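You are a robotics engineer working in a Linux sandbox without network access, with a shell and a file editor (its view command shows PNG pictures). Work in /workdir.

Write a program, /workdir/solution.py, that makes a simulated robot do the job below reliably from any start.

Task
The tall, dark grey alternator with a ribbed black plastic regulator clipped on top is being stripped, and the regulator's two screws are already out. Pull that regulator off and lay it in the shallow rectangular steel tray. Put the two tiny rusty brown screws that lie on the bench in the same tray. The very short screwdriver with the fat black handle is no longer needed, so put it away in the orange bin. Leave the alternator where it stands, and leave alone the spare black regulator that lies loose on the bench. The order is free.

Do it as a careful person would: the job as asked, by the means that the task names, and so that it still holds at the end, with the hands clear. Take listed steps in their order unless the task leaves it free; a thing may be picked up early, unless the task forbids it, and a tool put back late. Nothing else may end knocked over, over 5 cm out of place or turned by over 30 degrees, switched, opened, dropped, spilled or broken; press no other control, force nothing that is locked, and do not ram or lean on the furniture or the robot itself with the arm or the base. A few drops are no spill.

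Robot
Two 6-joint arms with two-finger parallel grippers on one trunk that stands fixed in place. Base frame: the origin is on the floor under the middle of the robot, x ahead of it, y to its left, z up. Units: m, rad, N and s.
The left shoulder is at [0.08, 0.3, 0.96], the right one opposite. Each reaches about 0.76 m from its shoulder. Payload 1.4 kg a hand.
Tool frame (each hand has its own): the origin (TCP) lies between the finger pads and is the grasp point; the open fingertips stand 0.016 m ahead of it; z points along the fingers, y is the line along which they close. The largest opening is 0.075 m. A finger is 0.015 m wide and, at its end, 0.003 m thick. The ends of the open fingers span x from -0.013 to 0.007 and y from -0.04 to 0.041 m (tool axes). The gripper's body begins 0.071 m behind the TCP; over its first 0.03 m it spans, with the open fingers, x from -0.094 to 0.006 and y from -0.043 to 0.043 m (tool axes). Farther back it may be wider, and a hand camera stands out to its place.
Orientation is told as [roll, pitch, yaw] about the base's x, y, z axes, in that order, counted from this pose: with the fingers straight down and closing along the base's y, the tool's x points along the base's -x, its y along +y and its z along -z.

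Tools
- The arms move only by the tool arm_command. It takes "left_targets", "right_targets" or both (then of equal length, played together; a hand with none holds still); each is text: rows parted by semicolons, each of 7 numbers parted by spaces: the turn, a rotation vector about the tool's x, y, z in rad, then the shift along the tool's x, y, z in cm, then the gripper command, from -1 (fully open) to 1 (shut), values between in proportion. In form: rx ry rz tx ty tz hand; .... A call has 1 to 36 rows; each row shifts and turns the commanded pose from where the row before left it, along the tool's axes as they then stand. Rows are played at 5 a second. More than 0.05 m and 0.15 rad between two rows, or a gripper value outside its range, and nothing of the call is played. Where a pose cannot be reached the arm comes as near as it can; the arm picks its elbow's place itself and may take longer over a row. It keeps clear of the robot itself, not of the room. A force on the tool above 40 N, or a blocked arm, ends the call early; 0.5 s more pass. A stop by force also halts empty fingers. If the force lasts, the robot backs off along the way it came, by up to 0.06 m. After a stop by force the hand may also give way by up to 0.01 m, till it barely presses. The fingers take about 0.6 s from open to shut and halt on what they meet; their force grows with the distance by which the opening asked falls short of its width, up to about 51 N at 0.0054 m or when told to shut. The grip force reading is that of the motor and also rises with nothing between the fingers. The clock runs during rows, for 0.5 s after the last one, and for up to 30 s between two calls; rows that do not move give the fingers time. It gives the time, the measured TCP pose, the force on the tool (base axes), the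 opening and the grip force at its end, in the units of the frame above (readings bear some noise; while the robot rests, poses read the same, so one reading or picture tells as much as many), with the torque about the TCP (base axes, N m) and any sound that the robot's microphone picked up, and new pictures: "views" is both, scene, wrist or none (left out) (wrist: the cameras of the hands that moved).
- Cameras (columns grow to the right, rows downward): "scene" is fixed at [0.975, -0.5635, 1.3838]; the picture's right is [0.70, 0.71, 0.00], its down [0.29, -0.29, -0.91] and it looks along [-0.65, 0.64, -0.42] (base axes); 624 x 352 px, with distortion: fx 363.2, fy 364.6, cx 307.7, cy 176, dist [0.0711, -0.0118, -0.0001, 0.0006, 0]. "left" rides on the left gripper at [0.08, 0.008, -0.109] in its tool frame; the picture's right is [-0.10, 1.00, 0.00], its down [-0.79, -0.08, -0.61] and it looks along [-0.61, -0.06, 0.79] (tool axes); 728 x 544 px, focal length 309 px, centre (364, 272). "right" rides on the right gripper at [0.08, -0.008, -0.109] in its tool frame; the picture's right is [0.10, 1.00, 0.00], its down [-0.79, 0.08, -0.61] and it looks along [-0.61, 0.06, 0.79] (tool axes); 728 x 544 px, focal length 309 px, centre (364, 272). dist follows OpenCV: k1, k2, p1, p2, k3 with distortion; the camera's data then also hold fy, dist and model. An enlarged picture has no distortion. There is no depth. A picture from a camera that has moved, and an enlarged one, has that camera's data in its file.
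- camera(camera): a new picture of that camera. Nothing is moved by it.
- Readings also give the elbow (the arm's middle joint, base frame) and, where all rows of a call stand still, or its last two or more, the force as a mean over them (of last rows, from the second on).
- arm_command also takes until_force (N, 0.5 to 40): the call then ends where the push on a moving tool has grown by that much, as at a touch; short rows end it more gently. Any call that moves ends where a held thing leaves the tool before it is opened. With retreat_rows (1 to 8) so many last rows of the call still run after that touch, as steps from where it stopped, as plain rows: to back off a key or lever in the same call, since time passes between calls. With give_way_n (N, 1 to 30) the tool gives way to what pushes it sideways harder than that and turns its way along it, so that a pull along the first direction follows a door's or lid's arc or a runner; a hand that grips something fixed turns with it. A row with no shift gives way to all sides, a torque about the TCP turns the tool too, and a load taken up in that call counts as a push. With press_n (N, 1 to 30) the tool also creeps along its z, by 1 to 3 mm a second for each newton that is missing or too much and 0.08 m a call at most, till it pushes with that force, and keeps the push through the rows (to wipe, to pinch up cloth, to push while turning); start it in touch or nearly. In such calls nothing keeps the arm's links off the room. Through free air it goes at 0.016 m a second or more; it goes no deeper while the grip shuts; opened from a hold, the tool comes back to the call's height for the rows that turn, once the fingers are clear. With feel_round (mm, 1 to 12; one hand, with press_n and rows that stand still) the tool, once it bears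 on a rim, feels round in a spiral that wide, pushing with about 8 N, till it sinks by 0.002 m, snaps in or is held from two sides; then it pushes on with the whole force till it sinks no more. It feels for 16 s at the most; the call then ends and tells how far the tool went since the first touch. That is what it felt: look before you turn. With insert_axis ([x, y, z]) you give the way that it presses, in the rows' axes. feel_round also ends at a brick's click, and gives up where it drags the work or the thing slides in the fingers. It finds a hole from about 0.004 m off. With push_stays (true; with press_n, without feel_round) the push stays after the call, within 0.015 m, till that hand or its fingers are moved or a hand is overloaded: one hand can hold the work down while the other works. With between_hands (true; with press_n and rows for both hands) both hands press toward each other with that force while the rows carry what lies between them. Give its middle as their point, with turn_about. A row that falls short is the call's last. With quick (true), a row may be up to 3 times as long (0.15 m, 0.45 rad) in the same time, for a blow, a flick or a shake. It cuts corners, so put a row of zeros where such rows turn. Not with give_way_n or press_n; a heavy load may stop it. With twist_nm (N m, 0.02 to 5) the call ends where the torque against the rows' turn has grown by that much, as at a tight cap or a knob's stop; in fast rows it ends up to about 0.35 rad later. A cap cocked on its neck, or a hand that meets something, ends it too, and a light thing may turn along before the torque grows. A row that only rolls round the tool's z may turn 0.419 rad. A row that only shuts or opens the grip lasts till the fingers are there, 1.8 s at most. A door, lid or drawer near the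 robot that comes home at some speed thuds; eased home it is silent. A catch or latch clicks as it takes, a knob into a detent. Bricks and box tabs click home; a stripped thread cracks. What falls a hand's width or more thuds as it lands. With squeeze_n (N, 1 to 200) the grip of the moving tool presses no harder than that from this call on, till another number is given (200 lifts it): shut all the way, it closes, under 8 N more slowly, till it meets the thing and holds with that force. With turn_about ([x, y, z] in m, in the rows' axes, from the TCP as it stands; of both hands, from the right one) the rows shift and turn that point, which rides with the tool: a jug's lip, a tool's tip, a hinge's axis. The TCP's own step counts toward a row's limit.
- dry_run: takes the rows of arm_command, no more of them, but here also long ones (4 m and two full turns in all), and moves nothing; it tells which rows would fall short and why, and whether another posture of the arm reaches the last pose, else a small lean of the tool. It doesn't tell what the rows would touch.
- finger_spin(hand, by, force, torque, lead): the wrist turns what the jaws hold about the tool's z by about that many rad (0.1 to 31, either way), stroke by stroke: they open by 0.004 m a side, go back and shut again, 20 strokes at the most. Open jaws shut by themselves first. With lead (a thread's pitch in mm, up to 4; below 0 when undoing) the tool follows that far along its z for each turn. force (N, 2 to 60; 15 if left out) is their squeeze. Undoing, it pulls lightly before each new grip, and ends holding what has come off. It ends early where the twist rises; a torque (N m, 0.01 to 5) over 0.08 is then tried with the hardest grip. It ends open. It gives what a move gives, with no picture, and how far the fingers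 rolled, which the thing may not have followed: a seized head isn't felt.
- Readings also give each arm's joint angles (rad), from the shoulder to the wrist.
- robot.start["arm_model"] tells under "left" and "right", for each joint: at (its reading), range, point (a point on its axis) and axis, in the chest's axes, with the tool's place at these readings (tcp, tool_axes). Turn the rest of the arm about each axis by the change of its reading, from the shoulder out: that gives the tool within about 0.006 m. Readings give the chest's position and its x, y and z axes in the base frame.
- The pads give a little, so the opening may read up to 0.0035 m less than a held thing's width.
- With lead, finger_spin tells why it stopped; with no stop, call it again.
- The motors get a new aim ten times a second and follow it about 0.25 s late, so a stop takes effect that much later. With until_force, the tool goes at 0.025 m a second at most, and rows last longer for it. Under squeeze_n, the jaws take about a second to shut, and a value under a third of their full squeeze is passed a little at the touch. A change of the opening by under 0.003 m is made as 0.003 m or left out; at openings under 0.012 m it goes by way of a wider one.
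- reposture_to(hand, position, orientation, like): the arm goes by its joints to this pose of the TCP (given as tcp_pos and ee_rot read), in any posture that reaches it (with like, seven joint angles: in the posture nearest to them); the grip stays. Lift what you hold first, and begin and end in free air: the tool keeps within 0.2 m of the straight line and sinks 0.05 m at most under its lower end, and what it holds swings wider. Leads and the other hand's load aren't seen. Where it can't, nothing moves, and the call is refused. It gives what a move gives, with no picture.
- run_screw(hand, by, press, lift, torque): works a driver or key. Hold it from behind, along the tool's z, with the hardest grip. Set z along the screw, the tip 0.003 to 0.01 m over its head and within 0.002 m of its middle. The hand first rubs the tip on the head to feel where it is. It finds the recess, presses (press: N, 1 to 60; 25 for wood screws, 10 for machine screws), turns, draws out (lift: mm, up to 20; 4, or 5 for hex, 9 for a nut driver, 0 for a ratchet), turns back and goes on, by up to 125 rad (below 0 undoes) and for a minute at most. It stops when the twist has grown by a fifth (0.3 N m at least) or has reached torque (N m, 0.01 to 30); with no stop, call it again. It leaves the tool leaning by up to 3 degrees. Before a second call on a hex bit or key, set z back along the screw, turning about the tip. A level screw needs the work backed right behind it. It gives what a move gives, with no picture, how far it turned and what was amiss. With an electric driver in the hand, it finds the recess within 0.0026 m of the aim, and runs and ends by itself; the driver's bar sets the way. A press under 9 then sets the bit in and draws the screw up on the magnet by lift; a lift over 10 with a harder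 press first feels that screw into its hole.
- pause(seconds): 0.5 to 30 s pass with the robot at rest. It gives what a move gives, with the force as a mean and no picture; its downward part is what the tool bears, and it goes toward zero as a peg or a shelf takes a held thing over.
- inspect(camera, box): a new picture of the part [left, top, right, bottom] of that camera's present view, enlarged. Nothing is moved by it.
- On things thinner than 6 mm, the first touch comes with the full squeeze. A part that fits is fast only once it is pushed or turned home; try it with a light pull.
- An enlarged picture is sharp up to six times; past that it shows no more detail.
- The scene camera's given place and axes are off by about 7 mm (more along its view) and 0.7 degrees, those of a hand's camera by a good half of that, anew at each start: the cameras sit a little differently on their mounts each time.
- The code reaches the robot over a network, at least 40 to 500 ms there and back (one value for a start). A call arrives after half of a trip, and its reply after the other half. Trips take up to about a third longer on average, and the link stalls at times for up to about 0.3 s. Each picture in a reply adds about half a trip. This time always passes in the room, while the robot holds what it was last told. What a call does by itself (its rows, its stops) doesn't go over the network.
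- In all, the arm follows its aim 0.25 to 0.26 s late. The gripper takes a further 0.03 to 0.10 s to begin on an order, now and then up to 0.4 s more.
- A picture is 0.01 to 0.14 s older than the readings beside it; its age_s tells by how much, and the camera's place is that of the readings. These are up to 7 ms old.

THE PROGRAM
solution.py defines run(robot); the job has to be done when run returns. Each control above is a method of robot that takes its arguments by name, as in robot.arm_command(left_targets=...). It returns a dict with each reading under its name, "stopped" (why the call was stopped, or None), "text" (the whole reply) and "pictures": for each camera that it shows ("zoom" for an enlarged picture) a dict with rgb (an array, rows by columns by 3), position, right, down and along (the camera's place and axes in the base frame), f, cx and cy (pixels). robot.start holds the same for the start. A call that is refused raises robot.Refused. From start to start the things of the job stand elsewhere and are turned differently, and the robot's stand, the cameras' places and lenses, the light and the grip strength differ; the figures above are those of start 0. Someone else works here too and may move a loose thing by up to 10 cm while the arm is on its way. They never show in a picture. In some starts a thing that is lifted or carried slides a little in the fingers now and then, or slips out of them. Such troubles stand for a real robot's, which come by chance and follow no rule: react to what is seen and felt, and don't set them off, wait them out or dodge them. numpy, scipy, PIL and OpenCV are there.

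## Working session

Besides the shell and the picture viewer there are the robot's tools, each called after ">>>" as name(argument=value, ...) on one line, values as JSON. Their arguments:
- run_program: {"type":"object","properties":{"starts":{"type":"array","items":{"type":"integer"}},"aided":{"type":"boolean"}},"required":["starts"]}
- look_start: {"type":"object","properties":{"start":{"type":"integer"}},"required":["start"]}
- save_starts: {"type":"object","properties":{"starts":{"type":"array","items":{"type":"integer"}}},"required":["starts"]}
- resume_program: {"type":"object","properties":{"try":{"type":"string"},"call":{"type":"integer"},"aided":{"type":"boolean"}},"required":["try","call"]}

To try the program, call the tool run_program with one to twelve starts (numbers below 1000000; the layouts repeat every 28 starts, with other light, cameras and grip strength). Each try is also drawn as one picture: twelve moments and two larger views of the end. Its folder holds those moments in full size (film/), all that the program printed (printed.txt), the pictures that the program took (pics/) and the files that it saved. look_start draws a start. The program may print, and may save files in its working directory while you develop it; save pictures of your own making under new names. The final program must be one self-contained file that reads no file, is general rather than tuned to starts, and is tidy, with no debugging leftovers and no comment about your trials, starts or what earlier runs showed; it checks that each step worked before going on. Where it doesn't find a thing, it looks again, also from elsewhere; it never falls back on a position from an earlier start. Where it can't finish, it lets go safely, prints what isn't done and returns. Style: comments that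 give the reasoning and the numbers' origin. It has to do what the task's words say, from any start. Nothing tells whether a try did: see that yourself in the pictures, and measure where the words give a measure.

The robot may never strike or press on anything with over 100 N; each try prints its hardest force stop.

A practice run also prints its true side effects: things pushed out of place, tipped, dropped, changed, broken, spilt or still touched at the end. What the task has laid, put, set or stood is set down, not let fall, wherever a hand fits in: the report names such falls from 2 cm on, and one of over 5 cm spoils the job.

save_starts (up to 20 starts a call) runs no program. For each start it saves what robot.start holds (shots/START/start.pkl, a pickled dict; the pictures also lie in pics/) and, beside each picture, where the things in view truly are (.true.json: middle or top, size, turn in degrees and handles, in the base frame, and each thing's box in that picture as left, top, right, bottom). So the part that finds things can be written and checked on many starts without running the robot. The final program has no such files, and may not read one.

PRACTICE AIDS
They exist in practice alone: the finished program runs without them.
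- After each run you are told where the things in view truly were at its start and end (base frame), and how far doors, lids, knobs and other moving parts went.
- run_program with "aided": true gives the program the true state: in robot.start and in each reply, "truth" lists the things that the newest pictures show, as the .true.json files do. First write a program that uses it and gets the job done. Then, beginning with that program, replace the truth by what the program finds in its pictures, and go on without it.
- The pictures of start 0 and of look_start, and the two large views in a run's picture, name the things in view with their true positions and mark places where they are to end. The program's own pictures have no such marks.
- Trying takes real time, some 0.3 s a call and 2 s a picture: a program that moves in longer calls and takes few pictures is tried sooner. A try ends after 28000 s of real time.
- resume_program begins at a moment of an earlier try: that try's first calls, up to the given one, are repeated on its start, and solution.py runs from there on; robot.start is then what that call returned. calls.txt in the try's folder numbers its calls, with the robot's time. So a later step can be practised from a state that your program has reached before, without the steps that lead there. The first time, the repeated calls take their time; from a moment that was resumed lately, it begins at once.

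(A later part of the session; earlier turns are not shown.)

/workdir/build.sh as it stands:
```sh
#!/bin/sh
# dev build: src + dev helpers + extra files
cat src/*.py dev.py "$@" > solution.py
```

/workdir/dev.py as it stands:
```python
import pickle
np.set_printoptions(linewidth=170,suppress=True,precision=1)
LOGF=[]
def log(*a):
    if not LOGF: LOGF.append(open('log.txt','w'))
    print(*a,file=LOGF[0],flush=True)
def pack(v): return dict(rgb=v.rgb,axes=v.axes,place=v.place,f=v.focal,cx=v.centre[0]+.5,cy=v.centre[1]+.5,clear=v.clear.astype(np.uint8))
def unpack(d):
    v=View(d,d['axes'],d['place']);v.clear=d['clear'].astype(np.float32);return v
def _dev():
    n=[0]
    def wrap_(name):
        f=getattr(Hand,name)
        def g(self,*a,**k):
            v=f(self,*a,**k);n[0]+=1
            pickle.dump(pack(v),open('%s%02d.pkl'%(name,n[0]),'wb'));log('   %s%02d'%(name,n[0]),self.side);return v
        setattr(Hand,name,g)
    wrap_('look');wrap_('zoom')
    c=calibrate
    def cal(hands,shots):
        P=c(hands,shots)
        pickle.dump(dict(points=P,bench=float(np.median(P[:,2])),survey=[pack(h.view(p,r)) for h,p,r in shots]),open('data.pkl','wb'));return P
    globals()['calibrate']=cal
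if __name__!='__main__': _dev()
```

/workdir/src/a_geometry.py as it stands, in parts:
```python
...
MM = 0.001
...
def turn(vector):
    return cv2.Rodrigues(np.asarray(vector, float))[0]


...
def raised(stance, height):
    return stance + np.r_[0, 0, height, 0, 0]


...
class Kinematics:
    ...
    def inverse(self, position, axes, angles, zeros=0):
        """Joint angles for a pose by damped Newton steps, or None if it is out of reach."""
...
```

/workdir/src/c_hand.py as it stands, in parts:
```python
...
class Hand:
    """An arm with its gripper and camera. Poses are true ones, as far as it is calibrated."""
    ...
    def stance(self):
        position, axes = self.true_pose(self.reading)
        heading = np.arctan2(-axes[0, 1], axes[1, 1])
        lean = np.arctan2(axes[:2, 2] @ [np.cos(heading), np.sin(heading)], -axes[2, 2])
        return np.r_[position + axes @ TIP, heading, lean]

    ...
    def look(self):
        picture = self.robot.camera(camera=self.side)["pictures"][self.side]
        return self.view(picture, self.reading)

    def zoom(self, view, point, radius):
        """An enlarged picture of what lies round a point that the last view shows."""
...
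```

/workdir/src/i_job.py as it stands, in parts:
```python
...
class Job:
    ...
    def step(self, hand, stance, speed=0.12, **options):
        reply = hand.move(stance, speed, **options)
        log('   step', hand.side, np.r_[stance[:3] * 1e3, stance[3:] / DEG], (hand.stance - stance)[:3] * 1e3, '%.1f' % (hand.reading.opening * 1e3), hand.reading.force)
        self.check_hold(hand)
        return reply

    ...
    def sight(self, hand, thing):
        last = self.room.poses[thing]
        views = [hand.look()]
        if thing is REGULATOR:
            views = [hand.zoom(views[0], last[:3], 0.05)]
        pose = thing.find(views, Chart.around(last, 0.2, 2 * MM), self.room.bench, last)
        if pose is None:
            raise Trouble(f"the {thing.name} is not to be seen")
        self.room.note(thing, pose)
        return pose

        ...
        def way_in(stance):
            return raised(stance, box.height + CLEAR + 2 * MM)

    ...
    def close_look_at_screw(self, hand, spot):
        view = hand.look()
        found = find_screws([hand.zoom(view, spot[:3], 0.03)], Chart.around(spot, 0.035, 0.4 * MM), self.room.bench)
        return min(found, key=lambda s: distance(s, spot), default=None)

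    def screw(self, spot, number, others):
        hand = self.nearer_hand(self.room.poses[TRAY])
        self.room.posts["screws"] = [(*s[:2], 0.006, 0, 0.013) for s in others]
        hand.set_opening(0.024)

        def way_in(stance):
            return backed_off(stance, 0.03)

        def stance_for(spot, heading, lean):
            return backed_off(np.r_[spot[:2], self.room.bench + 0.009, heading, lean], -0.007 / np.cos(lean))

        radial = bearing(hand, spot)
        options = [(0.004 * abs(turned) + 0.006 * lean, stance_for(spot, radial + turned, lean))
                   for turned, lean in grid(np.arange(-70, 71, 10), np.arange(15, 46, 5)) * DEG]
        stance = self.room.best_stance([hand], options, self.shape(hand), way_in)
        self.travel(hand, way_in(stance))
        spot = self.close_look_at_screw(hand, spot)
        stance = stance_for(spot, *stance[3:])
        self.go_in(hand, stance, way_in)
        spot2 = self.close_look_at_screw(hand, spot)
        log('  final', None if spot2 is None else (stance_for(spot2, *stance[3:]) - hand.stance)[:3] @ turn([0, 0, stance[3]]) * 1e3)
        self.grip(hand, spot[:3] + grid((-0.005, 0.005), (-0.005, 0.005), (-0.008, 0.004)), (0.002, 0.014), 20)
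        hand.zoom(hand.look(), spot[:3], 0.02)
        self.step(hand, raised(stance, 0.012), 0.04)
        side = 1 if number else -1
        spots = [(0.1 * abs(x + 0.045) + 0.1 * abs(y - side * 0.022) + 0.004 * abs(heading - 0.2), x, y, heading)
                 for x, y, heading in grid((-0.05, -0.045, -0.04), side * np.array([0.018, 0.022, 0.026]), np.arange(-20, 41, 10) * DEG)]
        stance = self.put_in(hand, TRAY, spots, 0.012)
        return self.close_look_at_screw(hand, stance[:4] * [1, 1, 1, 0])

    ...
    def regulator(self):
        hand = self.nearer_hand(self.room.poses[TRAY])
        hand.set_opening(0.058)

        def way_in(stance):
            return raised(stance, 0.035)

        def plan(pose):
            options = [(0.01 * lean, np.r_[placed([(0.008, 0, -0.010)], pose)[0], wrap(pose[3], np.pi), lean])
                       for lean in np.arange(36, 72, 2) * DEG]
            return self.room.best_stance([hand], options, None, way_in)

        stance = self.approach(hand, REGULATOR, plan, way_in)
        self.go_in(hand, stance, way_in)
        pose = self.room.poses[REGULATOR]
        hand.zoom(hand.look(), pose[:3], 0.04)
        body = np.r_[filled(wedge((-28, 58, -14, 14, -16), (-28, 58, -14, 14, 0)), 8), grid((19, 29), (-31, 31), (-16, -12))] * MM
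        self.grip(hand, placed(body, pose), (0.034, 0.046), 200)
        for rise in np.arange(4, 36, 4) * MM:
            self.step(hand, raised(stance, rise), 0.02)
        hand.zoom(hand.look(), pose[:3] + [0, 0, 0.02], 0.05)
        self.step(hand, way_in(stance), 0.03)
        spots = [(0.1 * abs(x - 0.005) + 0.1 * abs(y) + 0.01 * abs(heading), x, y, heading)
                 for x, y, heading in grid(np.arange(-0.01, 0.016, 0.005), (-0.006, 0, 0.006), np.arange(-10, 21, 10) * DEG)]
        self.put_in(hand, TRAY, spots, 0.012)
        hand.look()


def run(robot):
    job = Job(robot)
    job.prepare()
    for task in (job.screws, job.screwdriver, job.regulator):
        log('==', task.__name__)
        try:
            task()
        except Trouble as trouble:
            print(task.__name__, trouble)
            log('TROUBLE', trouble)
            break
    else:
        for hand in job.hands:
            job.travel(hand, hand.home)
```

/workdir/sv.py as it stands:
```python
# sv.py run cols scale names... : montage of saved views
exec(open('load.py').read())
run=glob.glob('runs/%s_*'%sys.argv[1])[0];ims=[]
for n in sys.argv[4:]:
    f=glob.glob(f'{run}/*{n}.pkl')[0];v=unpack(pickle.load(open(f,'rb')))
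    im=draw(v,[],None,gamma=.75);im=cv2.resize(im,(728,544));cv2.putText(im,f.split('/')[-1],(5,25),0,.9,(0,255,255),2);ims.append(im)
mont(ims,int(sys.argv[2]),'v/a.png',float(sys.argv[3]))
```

View /workdir/v/a.png

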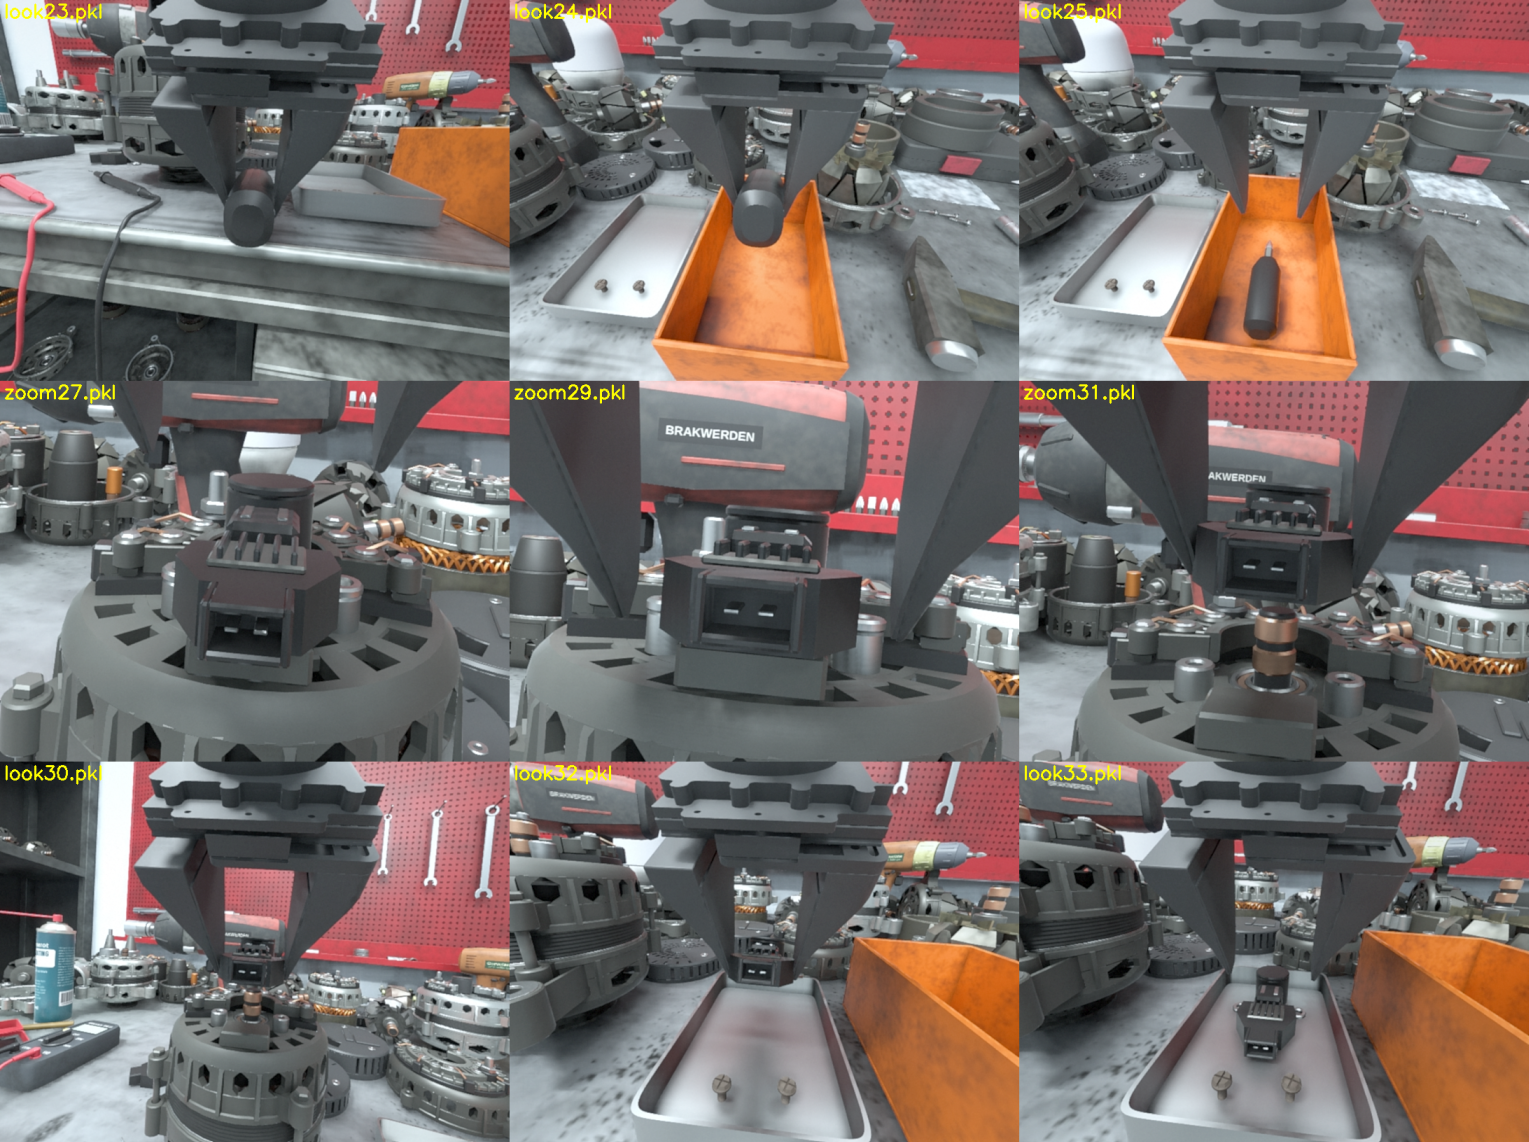

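```bash
cd /workdir && python3 - <<'EOF'
s=open('src/i_job.py').read()
s=s.replace('''        for rise in np.arange(4, 36, 4) * MM:
            self.step(hand, raised(stance, rise), 0.02)
        hand.zoom(hand.look(), pose[:3] + [0, 0, 0.02], 0.05)
        self.step(hand, way_in(stance), 0.03)
''','''        self.step(hand, raised(stance, 0.048), 0.025)
''').replace("        hand.zoom(hand.look(), pose[:3], 0.04)\n","").replace("        hand.zoom(hand.look(), spot[:3], 0.02)\n","        hand.look()\n")
s=s.replace('''        spot2 = self.close_look_at_screw(hand, spot)
        log('  final', None if spot2 is None else (stance_for(spot2, *stance[3:]) - hand.stance)[:3] @ turn([0, 0, stance[3]]) * 1e3)
''','')
s=s.replace('''            log('TROUBLE', trouble)
''','''            log('TROUBLE', trouble)
            for hand in job.hands:
                hand.look()
''')
open('src/i_job.py','w').write(s)
s=open('dev.py').read()
s=s.replace("    c=calibrate\n","""    snd=Hand.send;J=[]
    def send(self,*a,**k):
        q0=self.reading.angles;r=snd(self,*a,**k)
        q=self.chain.inverse(*self.aim,self.reading.angles)
        if q is not None:
            J.append((self.side,q,q0,self.reading.angles,self.reading.force,getattr(self,'load',None) is not None,k.get('until_force'),r['clock']));pickle.dump(J,open('joints.dat','wb'))
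        return r
    Hand.send=send
    c=calibrate
""")
open('dev.py','w').write(s)
EOF
./build.sh; python3 -c "import solution"
```

```text
(no output)
```

>>> run_program(starts=[0,1,2,3,4,5])

```text
start 0: the program ran to its end; ended at 261 s after 141 calls; force stops 0; side effects: none; picture: runs/013_start0/film.png
truly, at the start (base frame, m): worn regulator middle [0.548, 0.036, 1.022], turned -78.0 degrees; steel parts tray top [0.56, -0.125, 0.883], turned 0.0 degrees; regulator screw middle [0.463, -0.066, 0.886], turned -129.0 degrees; steel parts tray middle [0.56, -0.125, 0.891], turned 0.0 degrees; regulator screw middle [0.452, -0.028, 0.886], turned 103.0 degrees; stubby screwdriver middle [0.595, 0.237, 0.896], turned -90.0 degrees; orange parts bin middle [0.54, -0.25, 0.915], turned 0.0 degrees; red test lead middle [0.451, 0.185, 0.831]; red tool tin middle [0.521, 0.413, 0.892], turned -19.0 degrees; cross bit middle [0.513, 0.424, 0.89], turned -105.0 degrees; red test probe middle [0.484, 0.151, 0.885], turned -22.0 degrees; black test lead middle [0.451, 0.154, 0.806]; multimeter dial middle [0.603, 0.312, 0.915], turned to 0.0 degrees (shut -100.0, open 100.0); digital multimeter middle [0.612, 0.313, 0.901], turned -86.0 degrees; red tin lid middle [0.541, 0.469, 0.892], turned to 180.0 degrees (shut 0.0, open 180.0); black test probe middle [0.519, 0.089, 0.885], turned -26.0 degrees
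truly, at the end (base frame, m): worn regulator middle [0.575, -0.124, 0.898], turned -89.0 degrees; steel parts tray top [0.56, -0.124, 0.883], turned 0.0 degrees; regulator screw middle [0.514, -0.14, 0.89], turned -110.0 degrees; steel parts tray middle [0.56, -0.124, 0.891], turned 0.0 degrees; regulator screw middle [0.511, -0.107, 0.89], turned 79.0 degrees; stubby screwdriver middle [0.523, -0.249, 0.899], turned -88.0 degrees; orange parts bin middle [0.54, -0.25, 0.915], turned 0.0 degrees; red test probe middle [0.484, 0.151, 0.885], turned -22.0 degrees; cross-peen hammer middle [0.51, -0.535, 0.894], turned -102.0 degrees; cross bit middle [0.513, 0.424, 0.89], turned -105.0 degrees; red tool tin middle [0.521, 0.413, 0.892], turned -19.0 degrees; red test lead middle [0.451, 0.185, 0.831]; multimeter dial middle [0.603, 0.312, 0.915], turned to 0.0 degrees (shut -100.0, open 100.0); red tin lid middle [0.541, 0.469, 0.892], turned to 180.0 degrees (shut 0.0, open 180.0); black test lead middle [0.451, 0.154, 0.806]; digital multimeter middle [0.612, 0.313, 0.901], turned -86.0 degrees
truly, parts that move: multimeter dial turns from -100 (shut) to 100 (open) degrees: 0 at the start, 0 to 0 on the way, 0 at the end; red tin lid turns from 0 (shut) to 180 (open) degrees: 180 at the start, 180 to 180 on the way, 180 at the end; wrench socket turns from 0 (shut) to 360 (open) degrees: 0 at the start, 0 to 0 on the way, 0 at the end; wrench trigger slides from 0 (shut) to 7 (open) mm: -0 at the start, -0 to -0 on the way, -0 at the end; small bench drawer slides from 0 (shut) to 320 (open) mm: 0 at the start, 0 to 0 on the way, 0 at the end; wrench direction switch slides from -3 (shut) to 3 (open) mm: -3 at the start, -3 to -3 on the way, -3 at the end; battery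 release button slides from 0 (shut) to 2 (open) mm: -0 at the start, -0 to -0 on the way, -0 at the end; yellow hold button slides from 0 (shut) to 2 (open) mm: -0 at the start, -0 to -0 on the way, -0 at the end

start 1: the program ran to its end; ended at 338 s after 165 calls; force stops 0; side effects: none; picture: runs/013_start1/film.png
truly, at the start (base frame, m): worn regulator middle [0.548, 0.036, 1.022], turned -78.0 degrees; steel parts tray middle [0.56, -0.125, 0.891], turned 0.0 degrees; regulator screw middle [0.454, -0.074, 0.886], turned -30.0 degrees; stubby screwdriver middle [0.595, 0.237, 0.896], turned -90.0 degrees; orange parts bin middle [0.54, -0.25, 0.915], turned 0.0 degrees; red test lead middle [0.451, 0.185, 0.831]; red tool tin middle [0.521, 0.413, 0.892], turned -19.0 degrees; black test lead middle [0.451, 0.154, 0.806]; red test probe middle [0.484, 0.151, 0.885], turned -22.0 degrees; multimeter dial middle [0.603, 0.312, 0.915], turned to 0.0 degrees (shut -100.0, open 100.0); digital multimeter middle [0.612, 0.313, 0.901], turned -86.0 degrees; red tin lid middle [0.541, 0.469, 0.892], turned to 180.0 degrees (shut 0.0, open 180.0); black test probe middle [0.519, 0.089, 0.885], turned -26.0 degrees; cross-peen hammer middle [0.51, -0.535, 0.894], turned -102.0 degrees; spare regulator middle [0.637, 0.166, 0.894], turned -138.0 degrees; short brown hose middle [0.641, 0.487, 0.886]
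truly, at the end (base frame, m): worn regulator middle [0.575, -0.125, 0.898], turned -90.0 degrees; steel parts tray top [0.56, -0.125, 0.883], turned 0.0 degrees; regulator screw middle [0.511, -0.15, 0.888], turned 10.0 degrees; steel parts tray middle [0.56, -0.125, 0.891], turned 0.0 degrees; regulator screw middle [0.515, -0.11, 0.89], turned -51.0 degrees; stubby screwdriver middle [0.533, -0.249, 0.899], turned -93.0 degrees; orange parts bin middle [0.54, -0.25, 0.915], turned 0.0 degrees; red test probe middle [0.484, 0.151, 0.885], turned -22.0 degrees; red tool tin middle [0.521, 0.413, 0.892], turned -19.0 degrees; cross-peen hammer middle [0.51, -0.535, 0.894], turned -102.0 degrees; red test lead middle [0.451, 0.185, 0.831]; multimeter dial middle [0.603, 0.312, 0.915], turned to 0.0 degrees (shut -100.0, open 100.0); red tin lid middle [0.541, 0.469, 0.892], turned to 180.0 degrees (shut 0.0, open 180.0); digital multimeter middle [0.612, 0.313, 0.901], turned -86.0 degrees; black test lead middle [0.451, 0.154, 0.806]; black test probe middle [0.519, 0.089, 0.885], turned -26.0 degrees
truly, parts that move: multimeter dial turns from -100 (shut) to 100 (open) degrees: 0 at the start, 0 to 0 on the way, 0 at the end; red tin lid turns from 0 (shut) to 180 (open) degrees: 180 at the start, 180 to 180 on the way, 180 at the end; small bench drawer slides from 0 (shut) to 320 (open) mm: 0 at the start, 0 to 0 on the way, 0 at the end; wrench socket turns from 0 (shut) to 360 (open) degrees: 0 at the start, 0 to 0 on the way, 0 at the end; wrench trigger slides from 0 (shut) to 7 (open) mm: -0 at the start, -0 to -0 on the way, -0 at the end; wrench direction switch slides from -3 (shut) to 3 (open) mm: -3 at the start, -3 to -3 on the way, -3 at the end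; battery release button slides from 0 (shut) to 2 (open) mm: -0 at the start, -0 to -0 on the way, -0 at the end; yellow hold button slides from 0 (shut) to 2 (open) mm: -0 at the start, -0 to -0 on the way, -0 at the end

start 2: the program ran to its end; ended at 87 s after 31 calls; force stops 0; side effects: none; picture: runs/013_start2/film.png
truly, at the start (base frame, m): worn regulator middle [0.498, 0.036, 1.022], turned -78.0 degrees; steel parts tray top [0.51, -0.125, 0.883], turned 0.0 degrees; steel parts tray middle [0.51, -0.125, 0.891], turned 0.0 degrees; regulator screw middle [0.42, -0.05, 0.886], turned -90.0 degrees; stubby screwdriver middle [0.545, 0.237, 0.896], turned -90.0 degrees; orange parts bin middle [0.49, -0.25, 0.915], turned 0.0 degrees; red test lead middle [0.401, 0.185, 0.831]; black test lead middle [0.401, 0.154, 0.806]; red tool tin middle [0.471, 0.413, 0.892], turned -19.0 degrees; red test probe middle [0.434, 0.151, 0.885], turned -22.0 degrees; cross bit middle [0.463, 0.424, 0.89], turned -105.0 degrees; cross-peen hammer middle [0.46, -0.535, 0.894], turned -102.0 degrees; multimeter dial middle [0.553, 0.312, 0.915], turned to 0.0 degrees (shut -100.0, open 100.0); red tin lid middle [0.491, 0.469, 0.892], turned to 180.0 degrees (shut 0.0, open 180.0); digital multimeter middle [0.562, 0.313, 0.901], turned -86.0 degrees; black test probe middle [0.469, 0.089, 0.885], turned -26.0 degrees
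truly, at the end (base frame, m): worn regulator middle [0.498, 0.036, 1.022], turned -78.0 degrees; steel parts tray top [0.51, -0.125, 0.883], turned 0.0 degrees; regulator screw middle [0.399, -0.174, 0.884], turned 175.0 degrees; steel parts tray middle [0.51, -0.125, 0.891], turned 0.0 degrees; regulator screw middle [0.42, -0.05, 0.886], turned -90.0 degrees; stubby screwdriver middle [0.545, 0.237, 0.896], turned -90.0 degrees; orange parts bin middle [0.49, -0.25, 0.915], turned 0.0 degrees; small bench drawer middle [0.544, -0.225, 0.753], slid to 0.0 (shut 0.0, open 0.32); dirty alternator middle [0.525, 0.042, 0.956], turned -78.0 degrees; black test probe middle [0.469, 0.089, 0.885], turned -26.0 degrees; cross bit middle [0.463, 0.41, 0.89], turned -103.0 degrees; red tool tin middle [0.471, 0.413, 0.892], turned -19.0 degrees; cross bit middle [0.463, 0.424, 0.89], turned -105.0 degrees; red test probe middle [0.434, 0.151, 0.885], turned -22.0 degrees; flat bit middle [0.502, 0.396, 0.89], turned -113.0 degrees; multimeter dial middle [0.553, 0.312, 0.915], turned to 0.0 degrees (shut -100.0, open 100.0)
truly, parts that move: multimeter dial turns from -100 (shut) to 100 (open) degrees: 0 at the start, 0 to 0 on the way, 0 at the end; red tin lid turns from 0 (shut) to 180 (open) degrees: 180 at the start, 180 to 180 on the way, 180 at the end; wrench socket turns from 0 (shut) to 360 (open) degrees: 0 at the start, 0 to 0 on the way, 0 at the end; yellow hold button slides from 0 (shut) to 2 (open) mm: -0 at the start, -0 to -0 on the way, -0 at the end; battery release button slides from 0 (shut) to 2 (open) mm: -0 at the start, -0 to -0 on the way, -0 at the end; wrench direction switch slides from -3 (shut) to 3 (open) mm: -3 at the start, -3 to -3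 on the way, -3 at the end; wrench trigger slides from 0 (shut) to 7 (open) mm: -0 at the start, -0 to -0 on the way, -0 at the end; small bench drawer slides from 0 (shut) to 320 (open) mm: 0 at the start, 0 to 0 on the way, 0 at the end
screws the fingers closed to 0.0 mm

start 3: the program ran to its end; ended at 251 s after 145 calls; force stops 0; side effects: none; picture: runs/013_start3/film.png
truly, at the start (base frame, m): worn regulator middle [0.598, 0.086, 1.022], turned -78.0 degrees; steel parts tray top [0.61, -0.075, 0.883], turned 0.0 degrees; steel parts tray middle [0.61, -0.075, 0.891], turned 0.0 degrees; stubby screwdriver middle [0.645, 0.287, 0.896], turned -90.0 degrees; orange parts bin middle [0.59, -0.2, 0.915], turned 0.0 degrees; red test lead middle [0.501, 0.235, 0.831]; black test lead middle [0.501, 0.204, 0.806]; red test probe middle [0.534, 0.201, 0.885], turned -22.0 degrees; cross-peen hammer middle [0.56, -0.485, 0.894], turned -102.0 degrees; red tool tin middle [0.571, 0.463, 0.892], turned -19.0 degrees; black test probe middle [0.569, 0.139, 0.885], turned -26.0 degrees; cross bit middle [0.563, 0.474, 0.89], turned -105.0 degrees; multimeter dial middle [0.653, 0.362, 0.915], turned to 0.0 degrees (shut -100.0, open 100.0); digital multimeter middle [0.662, 0.363, 0.901], turned -86.0 degrees; red tin lid middle [0.591, 0.519, 0.892], turned to 180.0 degrees (shut 0.0, open 180.0); spare regulator middle [0.687, 0.216, 0.894], turned -138.0 degrees
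truly, at the end (base frame, m): worn regulator middle [0.598, 0.086, 1.022], turned -78.0 degrees; steel parts tray top [0.61, -0.075, 0.883], turned 0.0 degrees; regulator screw middle [0.568, -0.094, 0.89], turned -49.0 degrees; steel parts tray middle [0.61, -0.075, 0.891], turned 0.0 degrees; regulator screw middle [0.567, -0.055, 0.89], turned -110.0 degrees; stubby screwdriver middle [0.589, -0.202, 0.899], turned -91.0 degrees; orange parts bin middle [0.59, -0.2, 0.915], turned 0.0 degrees; dirty alternator middle [0.625, 0.092, 0.956], turned -78.0 degrees; black test probe middle [0.569, 0.139, 0.885], turned -26.0 degrees; red test probe middle [0.534, 0.201, 0.885], turned -22.0 degrees; wrench direction switch middle [0.769, 0.183, 1.038], slid to -0.003 (shut -0.003, open 0.003); cordless impact wrench middle [0.769, 0.193, 1.013], turned 105.0 degrees; wrench trigger middle [0.766, 0.205, 1.02], slid to -0.0 (shut 0.0, open 0.007); vented cover middle [0.739, 0.045, 0.891], turned -82.0 degrees; spare regulator middle [0.687, 0.216, 0.894], turned -138.0 degrees; wrench battery middle [0.774, 0.177, 0.901], turned 105.0 degrees
truly, parts that move: multimeter dial turns from -100 (shut) to 100 (open) degrees: 0 at the start, 0 to 0 on the way, 0 at the end; red tin lid turns from 0 (shut) to 180 (open) degrees: 180 at the start, 180 to 180 on the way, 180 at the end; small bench drawer slides from 0 (shut) to 320 (open) mm: 0 at the start, 0 to 0 on the way, 0 at the end; wrench socket turns from 0 (shut) to 360 (open) degrees: 0 at the start, 0 to 0 on the way, 0 at the end; wrench direction switch slides from -3 (shut) to 3 (open) mm: -3 at the start, -3 to -3 on the way, -3 at the end; battery release button slides from 0 (shut) to 2 (open) mm: -0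 at the start, -0 to -0 on the way, -0 at the end; yellow hold button slides from 0 (shut) to 2 (open) mm: -0 at the start, -0 to -0 on the way, -0 at the end; wrench trigger slides from 0 (shut) to 7 (open) mm: -0 at the start, -0 to -0 on the way, -0 at the end
regulator the right hand finds no room within its reach

start 4: the program ran to its end; ended at 195 s after 91 calls; force stops 0; side effects: none; picture: runs/013_start4/film.png
truly, at the start (base frame, m): worn regulator middle [0.498, -0.014, 1.022], turned -78.0 degrees; regulator screw middle [0.403, -0.118, 0.886], turned -170.0 degrees; steel parts tray middle [0.51, -0.175, 0.891], turned 0.0 degrees; stubby screwdriver middle [0.545, 0.187, 0.896], turned -90.0 degrees; orange parts bin middle [0.49, -0.3, 0.915], turned 0.0 degrees; red tool tin middle [0.471, 0.363, 0.892], turned -19.0 degrees; red test lead middle [0.401, 0.135, 0.831]; red tin lid middle [0.491, 0.419, 0.892], turned to 180.0 degrees (shut 0.0, open 180.0); black test lead middle [0.401, 0.104, 0.806]; red test probe middle [0.434, 0.101, 0.885], turned -22.0 degrees; cross-peen hammer middle [0.46, -0.585, 0.894], turned -102.0 degrees; multimeter dial middle [0.553, 0.262, 0.915], turned to 0.0 degrees (shut -100.0, open 100.0); digital multimeter middle [0.562, 0.263, 0.901], turned -86.0 degrees; small bench drawer middle [0.544, -0.275, 0.753], slid to 0.0 (shut 0.0, open 0.32); black test probe middle [0.469, 0.039, 0.885], turned -26.0 degrees; short brown hose middle [0.591, 0.437, 0.886]
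truly, at the end (base frame, m): worn regulator middle [0.498, -0.014, 1.022], turned -78.0 degrees; steel parts tray top [0.51, -0.175, 0.883], turned 0.0 degrees; regulator screw middle [0.466, -0.157, 0.888], turned -174.0 degrees; steel parts tray middle [0.51, -0.175, 0.891], turned 0.0 degrees; regulator screw middle [0.462, -0.193, 0.89], turned -37.0 degrees; stubby screwdriver middle [0.518, 0.16, 0.896], turned -95.0 degrees; orange parts bin middle [0.49, -0.3, 0.915], turned 0.0 degrees; red test probe middle [0.434, 0.101, 0.885], turned -22.0 degrees; black test probe middle [0.469, 0.039, 0.885], turned -26.0 degrees; red test lead middle [0.401, 0.135, 0.831]; spare regulator middle [0.587, 0.116, 0.894], turned -138.0 degrees; black test lead middle [0.401, 0.104, 0.806]; multimeter dial middle [0.553, 0.262, 0.915], turned to 0.0 degrees (shut -100.0, open 100.0); digital multimeter middle [0.562, 0.263, 0.901], turned -86.0 degrees; dirty alternator middle [0.525, -0.008, 0.956], turned -78.0 degrees; yellow hold button middle [0.578, 0.284, 0.912], slid to -0.0 (shut 0.0, open 0.002)
truly, parts that move: red tin lid turns from 0 (shut) to 180 (open) degrees: 180 at the start, 180 to 180 on the way, 180 at the end; multimeter dial turns from -100 (shut) to 100 (open) degrees: 0 at the start, 0 to 0 on the way, 0 at the end; small bench drawer slides from 0 (shut) to 320 (open) mm: 0 at the start, 0 to 0 on the way, 0 at the end; wrench socket turns from 0 (shut) to 360 (open) degrees: 0 at the start, 0 to 0 on the way, 0 at the end; yellow hold button slides from 0 (shut) to 2 (open) mm: -0 at the start, -0 to -0 on the way, -0 at the end; wrench direction switch slides from -3 (shut) to 3 (open) mm: -3 at the start, -3 to -3 on the way, -3 at the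 end; wrench trigger slides from 0 (shut) to 7 (open) mm: -0 at the start, -0 to -0 on the way, -0 at the end; red spray button slides from 0 (shut) to 2 (open) mm: -0 at the start, -0 to -0 on the way, -0 at the end
screwdriver it slipped out of the fingers

start 5: the program ran to its end; ended at 335 s after 171 calls; force stops 0; side effects: none; picture: runs/013_start5/film.png
truly, at the start (base frame, m): worn regulator middle [0.548, 0.036, 1.022], turned -78.0 degrees; steel parts tray top [0.56, -0.125, 0.883], turned 0.0 degrees; regulator screw middle [0.457, -0.072, 0.886], turned 109.0 degrees; steel parts tray middle [0.56, -0.125, 0.891], turned 0.0 degrees; regulator screw middle [0.466, -0.154, 0.886], turned 127.0 degrees; stubby screwdriver middle [0.595, 0.237, 0.896], turned -90.0 degrees; orange parts bin middle [0.54, -0.25, 0.915], turned 0.0 degrees; red test lead middle [0.451, 0.185, 0.831]; red tool tin middle [0.521, 0.413, 0.892], turned -19.0 degrees; black test lead middle [0.451, 0.154, 0.806]; red test probe middle [0.484, 0.151, 0.885], turned -22.0 degrees; multimeter dial middle [0.603, 0.312, 0.915], turned to 0.0 degrees (shut -100.0, open 100.0); digital multimeter middle [0.612, 0.313, 0.901], turned -86.0 degrees; red tin lid middle [0.541, 0.469, 0.892], turned to 180.0 degrees (shut 0.0, open 180.0); black test probe middle [0.519, 0.089, 0.885], turned -26.0 degrees; cross-peen hammer middle [0.51, -0.535, 0.894], turned -102.0 degrees
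truly, at the end (base frame, m): worn regulator middle [0.575, -0.126, 0.898], turned -90.0 degrees; steel parts tray top [0.56, -0.125, 0.883], turned 0.0 degrees; regulator screw middle [0.511, -0.108, 0.89], turned 99.0 degrees; steel parts tray middle [0.56, -0.125, 0.891], turned 0.0 degrees; regulator screw middle [0.528, -0.147, 0.888], turned 83.0 degrees; stubby screwdriver middle [0.522, -0.249, 0.899], turned -89.0 degrees; orange parts bin middle [0.54, -0.25, 0.915], turned 0.0 degrees; red test probe middle [0.484, 0.151, 0.885], turned -22.0 degrees; cross-peen hammer middle [0.51, -0.535, 0.894], turned -102.0 degrees; red tool tin middle [0.521, 0.413, 0.892], turned -19.0 degrees; red test lead middle [0.451, 0.185, 0.831]; multimeter dial middle [0.603, 0.312, 0.915], turned to 0.0 degrees (shut -100.0, open 100.0); red tin lid middle [0.541, 0.469, 0.892], turned to 180.0 degrees (shut 0.0, open 180.0); digital multimeter middle [0.612, 0.313, 0.901], turned -86.0 degrees; black test lead middle [0.451, 0.154, 0.806]; black test probe middle [0.519, 0.089, 0.885], turned -26.0 degrees
truly, parts that move: multimeter dial turns from -100 (shut) to 100 (open) degrees: 0 at the start, 0 to 0 on the way, 0 at the end; red tin lid turns from 0 (shut) to 180 (open) degrees: 180 at the start, 180 to 180 on the way, 180 at the end; wrench socket turns from 0 (shut) to 360 (open) degrees: 0 at the start, 0 to 0 on the way, 0 at the end; wrench trigger slides from 0 (shut) to 7 (open) mm: -0 at the start, -0 to -0 on the way, -0 at the end; small bench drawer slides from 0 (shut) to 320 (open) mm: 0 at the start, 0 to 0 on the way, 0 at the end; wrench direction switch slides from -3 (shut) to 3 (open) mm: -3 at the start, -3 to -3 on the way, -3 at the end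; battery release button slides from 0 (shut) to 2 (open) mm: -0 at the start, -0 to -0 on the way, -0 at the end; yellow hold button slides from 0 (shut) to 2 (open) mm: -0 at the start, -0 to -0 on the way, -0 at the end
```

```bash
cd /workdir; echo ---2; sed -n '/== screws/,$p' runs/013_start2/log.txt | cut -c1-170; echo ---4; sed -n '/== screwdriver/,$p' runs/013_start4/log.txt | cut -c1-250; echo ---3; grep "find reg" runs/013_start3/log.txt; grep -h "STOPPED" runs/013*/log.txt | cut -c1-300; for s in 0 1 5; do echo "--- $s"; grep -h "stance\|grip\|route" runs/013_start$s/log.txt | cut -c1-80 | tr '\n' ';' | tr -s ' '; echo; done
```

```text
---2
== screws
  screws 14 0.90 [415. -55.] | 0.79 [ 396. -169.] | 0.39 [ 456. -389.] | 0.39 [581. 233.]
  stance right [ 399.8 -172.1  885.3  -38.7   35. ] room 11.7
   step right [ 386.4 -161.3  909.9  -38.7   35. ] [-2.5 -2.5 -1.1] 24.0 [-2.6 -3.7 -1.7]
   look01 right
   zoom02 right
  screws 1 0.74 [ 385.4 -159.6] | 0.67 [ 386.2 -203.2] | 0.23 [ 400.6 -190.4] | 0.11 [ 424.2 -175.2]
   step right [ 375.8 -151.9  909.9  -38.7   35. ] [ 1.3  0.5 -1.2] 24.0 [ 0.  -1.3  0. ]
   step right [ 385.6 -159.8  891.9  -38.7   35. ] [0.1 4.5 4. ] 24.0 [-1.   1.6  2. ]
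   creep [  3.5  -7.4 -10.6] [-0.4 -3.2 -3.8] [-1.   1.6  2. ]
   creep [ 0.2 -0.7 -4.8] [-0.5 -2.4 -3.2] [1.1 0.5 1.3]
   creep [-0.5  0.4 -1.1] [-1.  -2.  -3.8] [-0.6  2.   1.2]
   creep [-0.   0.8  0.2] [-0.6 -2.4 -3.5] [-1.2  0.3  3.4]
  grip 0.0 [-0.6 -0.5  1.7]
TROUBLE the fingers closed to 0.0 mm
   look03 left
   look04 right
---4
== screwdriver
   step right [ 350.2 -300.4 1068.1   -0.1   22.1] [ 0.7  2.3 -5.3] 20.7 [-3.3  0.9 -4.1]
  stance left [531.3 186.4 888.9  -1.1  28. ] room 12.0
   step left [512.5 186.8 924.2  -1.1  28. ] [-1.9  2.3  2.8] 43.9 [-7.9  2.5 -2.6]
   look13 left
  find screwdriver 1 1.00 [522.8 187.  896.9] -0.6 | 1.00 [522.5 187.3 896.9] 0.0 | 0.42 [556.8 129.5 896.9] -54.3
   step left [523.2 187.  896.   -0.6  28. ] [ 1.  -1.2  7.2] 43.9 [-0.9  0.2  1.9]
   creep [  2.8   1.2 -14.3] [-0.6  1.3 -6.7] [-0.9  0.2  1.9]
   creep [  2.    1.4 -10.8] [ 0.9  1.4 -5.5] [-0.7  0.8  1.2]
   creep [ 0.4  1.8 -7.2] [ 1.   2.8 -5.4] [-1.4  0.5  1.6]
   creep [-1.   0.6 -5.4] [-0.   3.  -7.2] [ 0.6 -1.3  1.9]
   creep [-1.3 -1.2 -2.4] [-1.1  2.1 -6. ] [ 0.2 -1.4  2.4]
   creep [-0.5 -1.4 -0.1] [-1.2  2.4 -5.8] [ 0.3 -0.3  0.7]
   creep [-0.2 -1.4  0.5] [-1.4  0.9 -5.4] [ 1.7 -0.1  2.2]
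   creep [ 0.1 -1.4  0.8] [-1.1  0.5 -4.8] [0.1 0.2 1.6]
  grip 25.8 [-1.7  0.8  1. ]
   look14 left
   step left [508.2 187.2 924.2  -0.6  28. ] [ -2.9   3.2 -11.5] 25.8 [-0.2  0.8 -4.2]
  options 16569
  stance left [416.  -96.  892.8   0.   38. ] room 12.0
  route 2275 3
STOPPED clock: 193.9
left_tcp_pos: [0.4652, 0.1413, 0.9334]
left_ee_rot: [0.035, -0.511, -0.344]
left_ft_force: [-2.8, 1.2, -0.6]
left_wrist_torque: [0.01, -0.07, 0.01]
left_opening: 0.0
left_grip_force: 0.0
left_joint angles: [0.391, 0.34, 0.0, 1.648, 0.644, 1.628, 0.042]
left_elbow: [0.16, 0.2593, 1.209]
right_tcp_pos: [0.3485, -0.3006, 1.0796]
right_ee_rot: [0.004, -0.426, -0.054]
right_ft_force: [0.1, 0.6, -1.0]
right_wrist_torque: [-0.05, -0.02, -0.01]
right_opening: 0.0207
right_grip_force: 0.0
right_joint angles: [0.002, -0.093, 0.0, 1.522, 1.288, 1.59, 0.051]
right_elbow: [0.0549, -0.2999, 1.2231]
left joints allow a turn about the tool's z of: [2.094, -2.094]
chest position: [-0.0001, -0.0001, 0.9599]
chest axes: [[1.0, 0.0, 0.0], [0.0, 1.0, 0.0], [0.0, 0.0, 1.0]]
stopped in row 5 (left hand): the held thing left the tool; the commanded pose is now the measured one
   step left [401.5  60.6 916.7 -45.3  32.5] [67.3 80.4  0. ] 0.0 [-2.8  1.2 -0.6]
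TROUBLE it slipped out of the fingers
   look15 left
   look16 right
---3
  find regulator 14 0.22 [ 585.5   81.3 1014.4] 11.5 | 0.09 [ 413.8  410.5 1012.4] 164.0 | 0.09 [ 371.5 -360.7 1024.9] 91.0
  find regulator 1 0.20 [ 623.8   91.8 1012.2] 15.5 | 0.17 [ 593.5   74.8 1014.1] 12.5 | 0.10 [ 747.   180.8 1016.9] 33.0
STOPPED clock: 193.9
--- 0
 stance right [464.8 -62.6 878.3 -19.5 15. ] room 12.0; grip 8.6 [2.3 1.6 3.8]; stance right [ 515. -140.2 881.4 0. 15. ] room 8.7; route 32 2; stance right [456.7 -22.1 878.3 35. 25. ] room 12.0; grip 8.6 [1.6 2. 3.1]; stance right [ 514.5 -104.2 882.9 9.2 27. ] room 9.1; route 25 2; stance left [587. 240.4 884.3 -1.1 28. ] room 12.0; grip 25.9 [-3. 0. 0.]; stance left [468. -44. 888.9 0. 38. ] room 12.0; route 2418 3; stance right [468.3 -44.8 884.3 -0.9 36. ] room 12.0; grip 26.5 [-1.9 -1.7 0.6]; stance right [ 525.3 -247. 895.6 0. 16.1] room 6.7; route 66 2; stance right [ 545.2 36.5 1007.9 9. 52. ] room 12.0; route 85 2; grip 40.7 [-0.2 -1.8 0.1]; stance right [ 565. -121.8 889. -0.5 46.2] room 10.2; route 556 3; route 49 2;
--- 1
 stance right [ 465. -169.6 875.6 -31.4 45. ] room 9.6; grip 3.1 [-1. 0.9 2.4]; stance right [ 520.5 -142.7 882.4 0. 41. ] room 10.0; route 31 2; stance right [458.8 -71.4 875.6 29.8 25. ] room 12.0; route 22 2; grip 8.6 [4. 1.4 2.9]; stance right [ 523.3 -108.2 879.5 10. 26.8] room 10.6; route 22 2; stance left [583.3 238. 881.6 0. 28. ] room 12.0; grip 26.0 [-5.4 0.1 -0.8]; stance left [480. -44. 894.4 0. 38. ] room 6.3; route 7622 3; stance right [474.7 -45.4 881.6 -1.1 32. ] room 1.7; grip 26.0 [-0.4 0.7 0.1]; stance right [ 526.5 -250.2 888.7 0. 22.3] room 4.7; route 39 3; stance right [ 542.8 35.7 1005.9 12. 52. ] room 12.0; route 78 2; grip 40.8 [4. 2.6 0. ]; stance right [ 565.2 -125.2 895.2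 0.2 36. ] room 12.0; route 479 3; route 36 2;
--- 5
 stance right [ 470. -150. 877.9 0.4 45. ] room 8.8; grip 9.0 [-0.3 -0.9 1.4]; stance right [ 518.3 -138.7 883.9 -10. 32.1] room 11.1; route 32 2; stance right [458.4 -66.1 877.9 20.5 20. ] room 11.5; route 23 2; grip 8.8 [-0.1 0.7 3.6]; stance right [ 516.8 -105.2 882.6 10. 21.6] room 10.3; route 23 2; stance left [581.3 240.4 883.9 -1.1 28. ] room 12.0; grip 25.9 [-1.6 0.3 0.2]; stance left [468. -44. 890.9 0. 38. ] room 12.0; route 1731 3; stance right [468.5 -44.2 883.9 1.6 36. ] room 11.6; grip 26.2 [3.3 2.1 0.8]; stance right [ 523. -245.8 893.5 0.2 15.8] room 6.5; route 73 2; stance right [ 542.1 39.9 1007.3 12. 50. ] room 12.0; route 78 2; grip 40.8 [-1. -0.7 -0.5]; stance right [ 564.7 -121.5 892.4 0.2 33.9] room 12.0; route 371 2; route 48 2;
```

```bash
cd /workdir && sed -i "s#run=glob.glob('runs/%s_\*'%sys.argv\[1\])\[0\];ims=\[\]#ims=[]#; s#for n in sys.argv\[4:\]:#for n in sys.argv[4:]:\n    st,n=n.split(':') if ':' in n else ('*',n);run=glob.glob('runs/%s_start%s'%(sys.argv[1],st))[0]#" sv.py && sed -i "s#f.split('/')\[-1\]#f[9:-4]#" sv.py; grep -n "zoom\|look" runs/013_start3/log.txt | tail -4;  python3 sv.py 013 3 0.7 2:01 2:02 2:04 1:02 1:03 3:23 3:24 4:14 4:15
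```

```text
150:   look20 right
151:   zoom21 right
154:   look22 left
155:   look23 rightTraceback (most recent call last):
  File "/workdir/sv.py", line 6, in <module>
    f=glob.glob(f'{run}/*{n}.pkl')[0];v=unpack(pickle.load(open(f,'rb')))
      ~~~~~~~~~~~~~~~~~~~~~~~~~~~~^^^
IndexError: list index out of range
```

View /workdir/v/a.png

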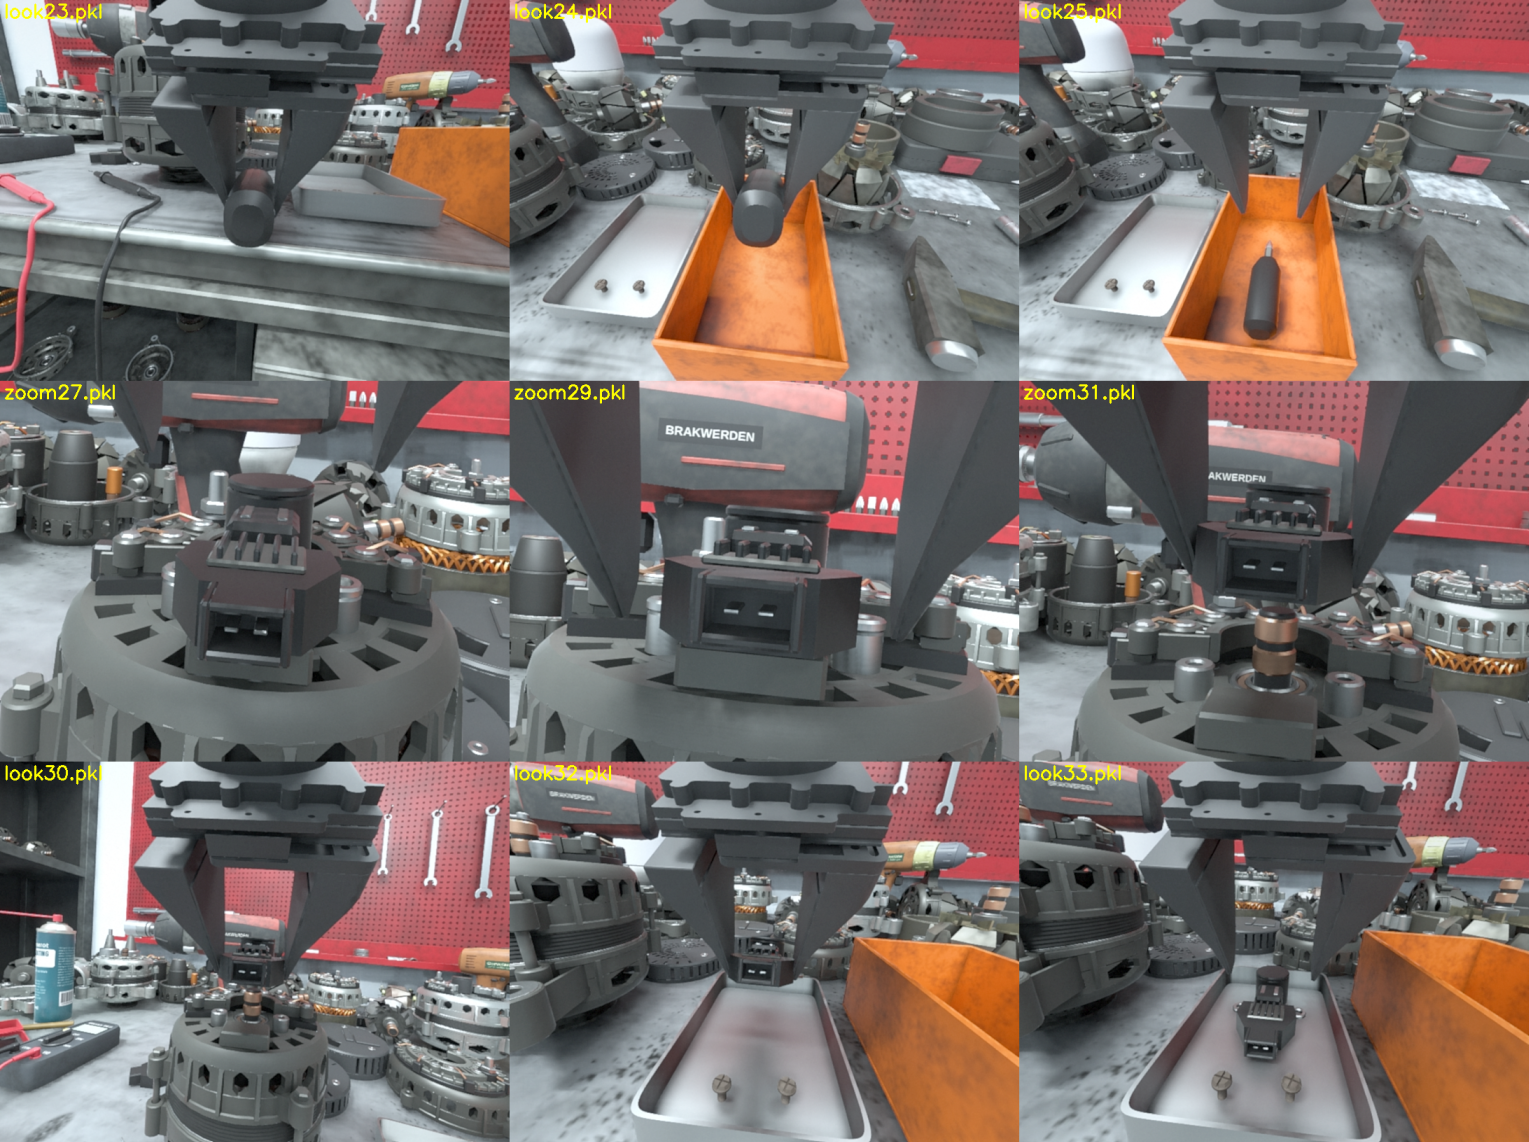

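```bash
cd /workdir && python3 sv.py 013 4 0.55 2:01 2:02 2:04 1:02 1:03 3:21 4:14 4:15
```

```text
(no output)
```

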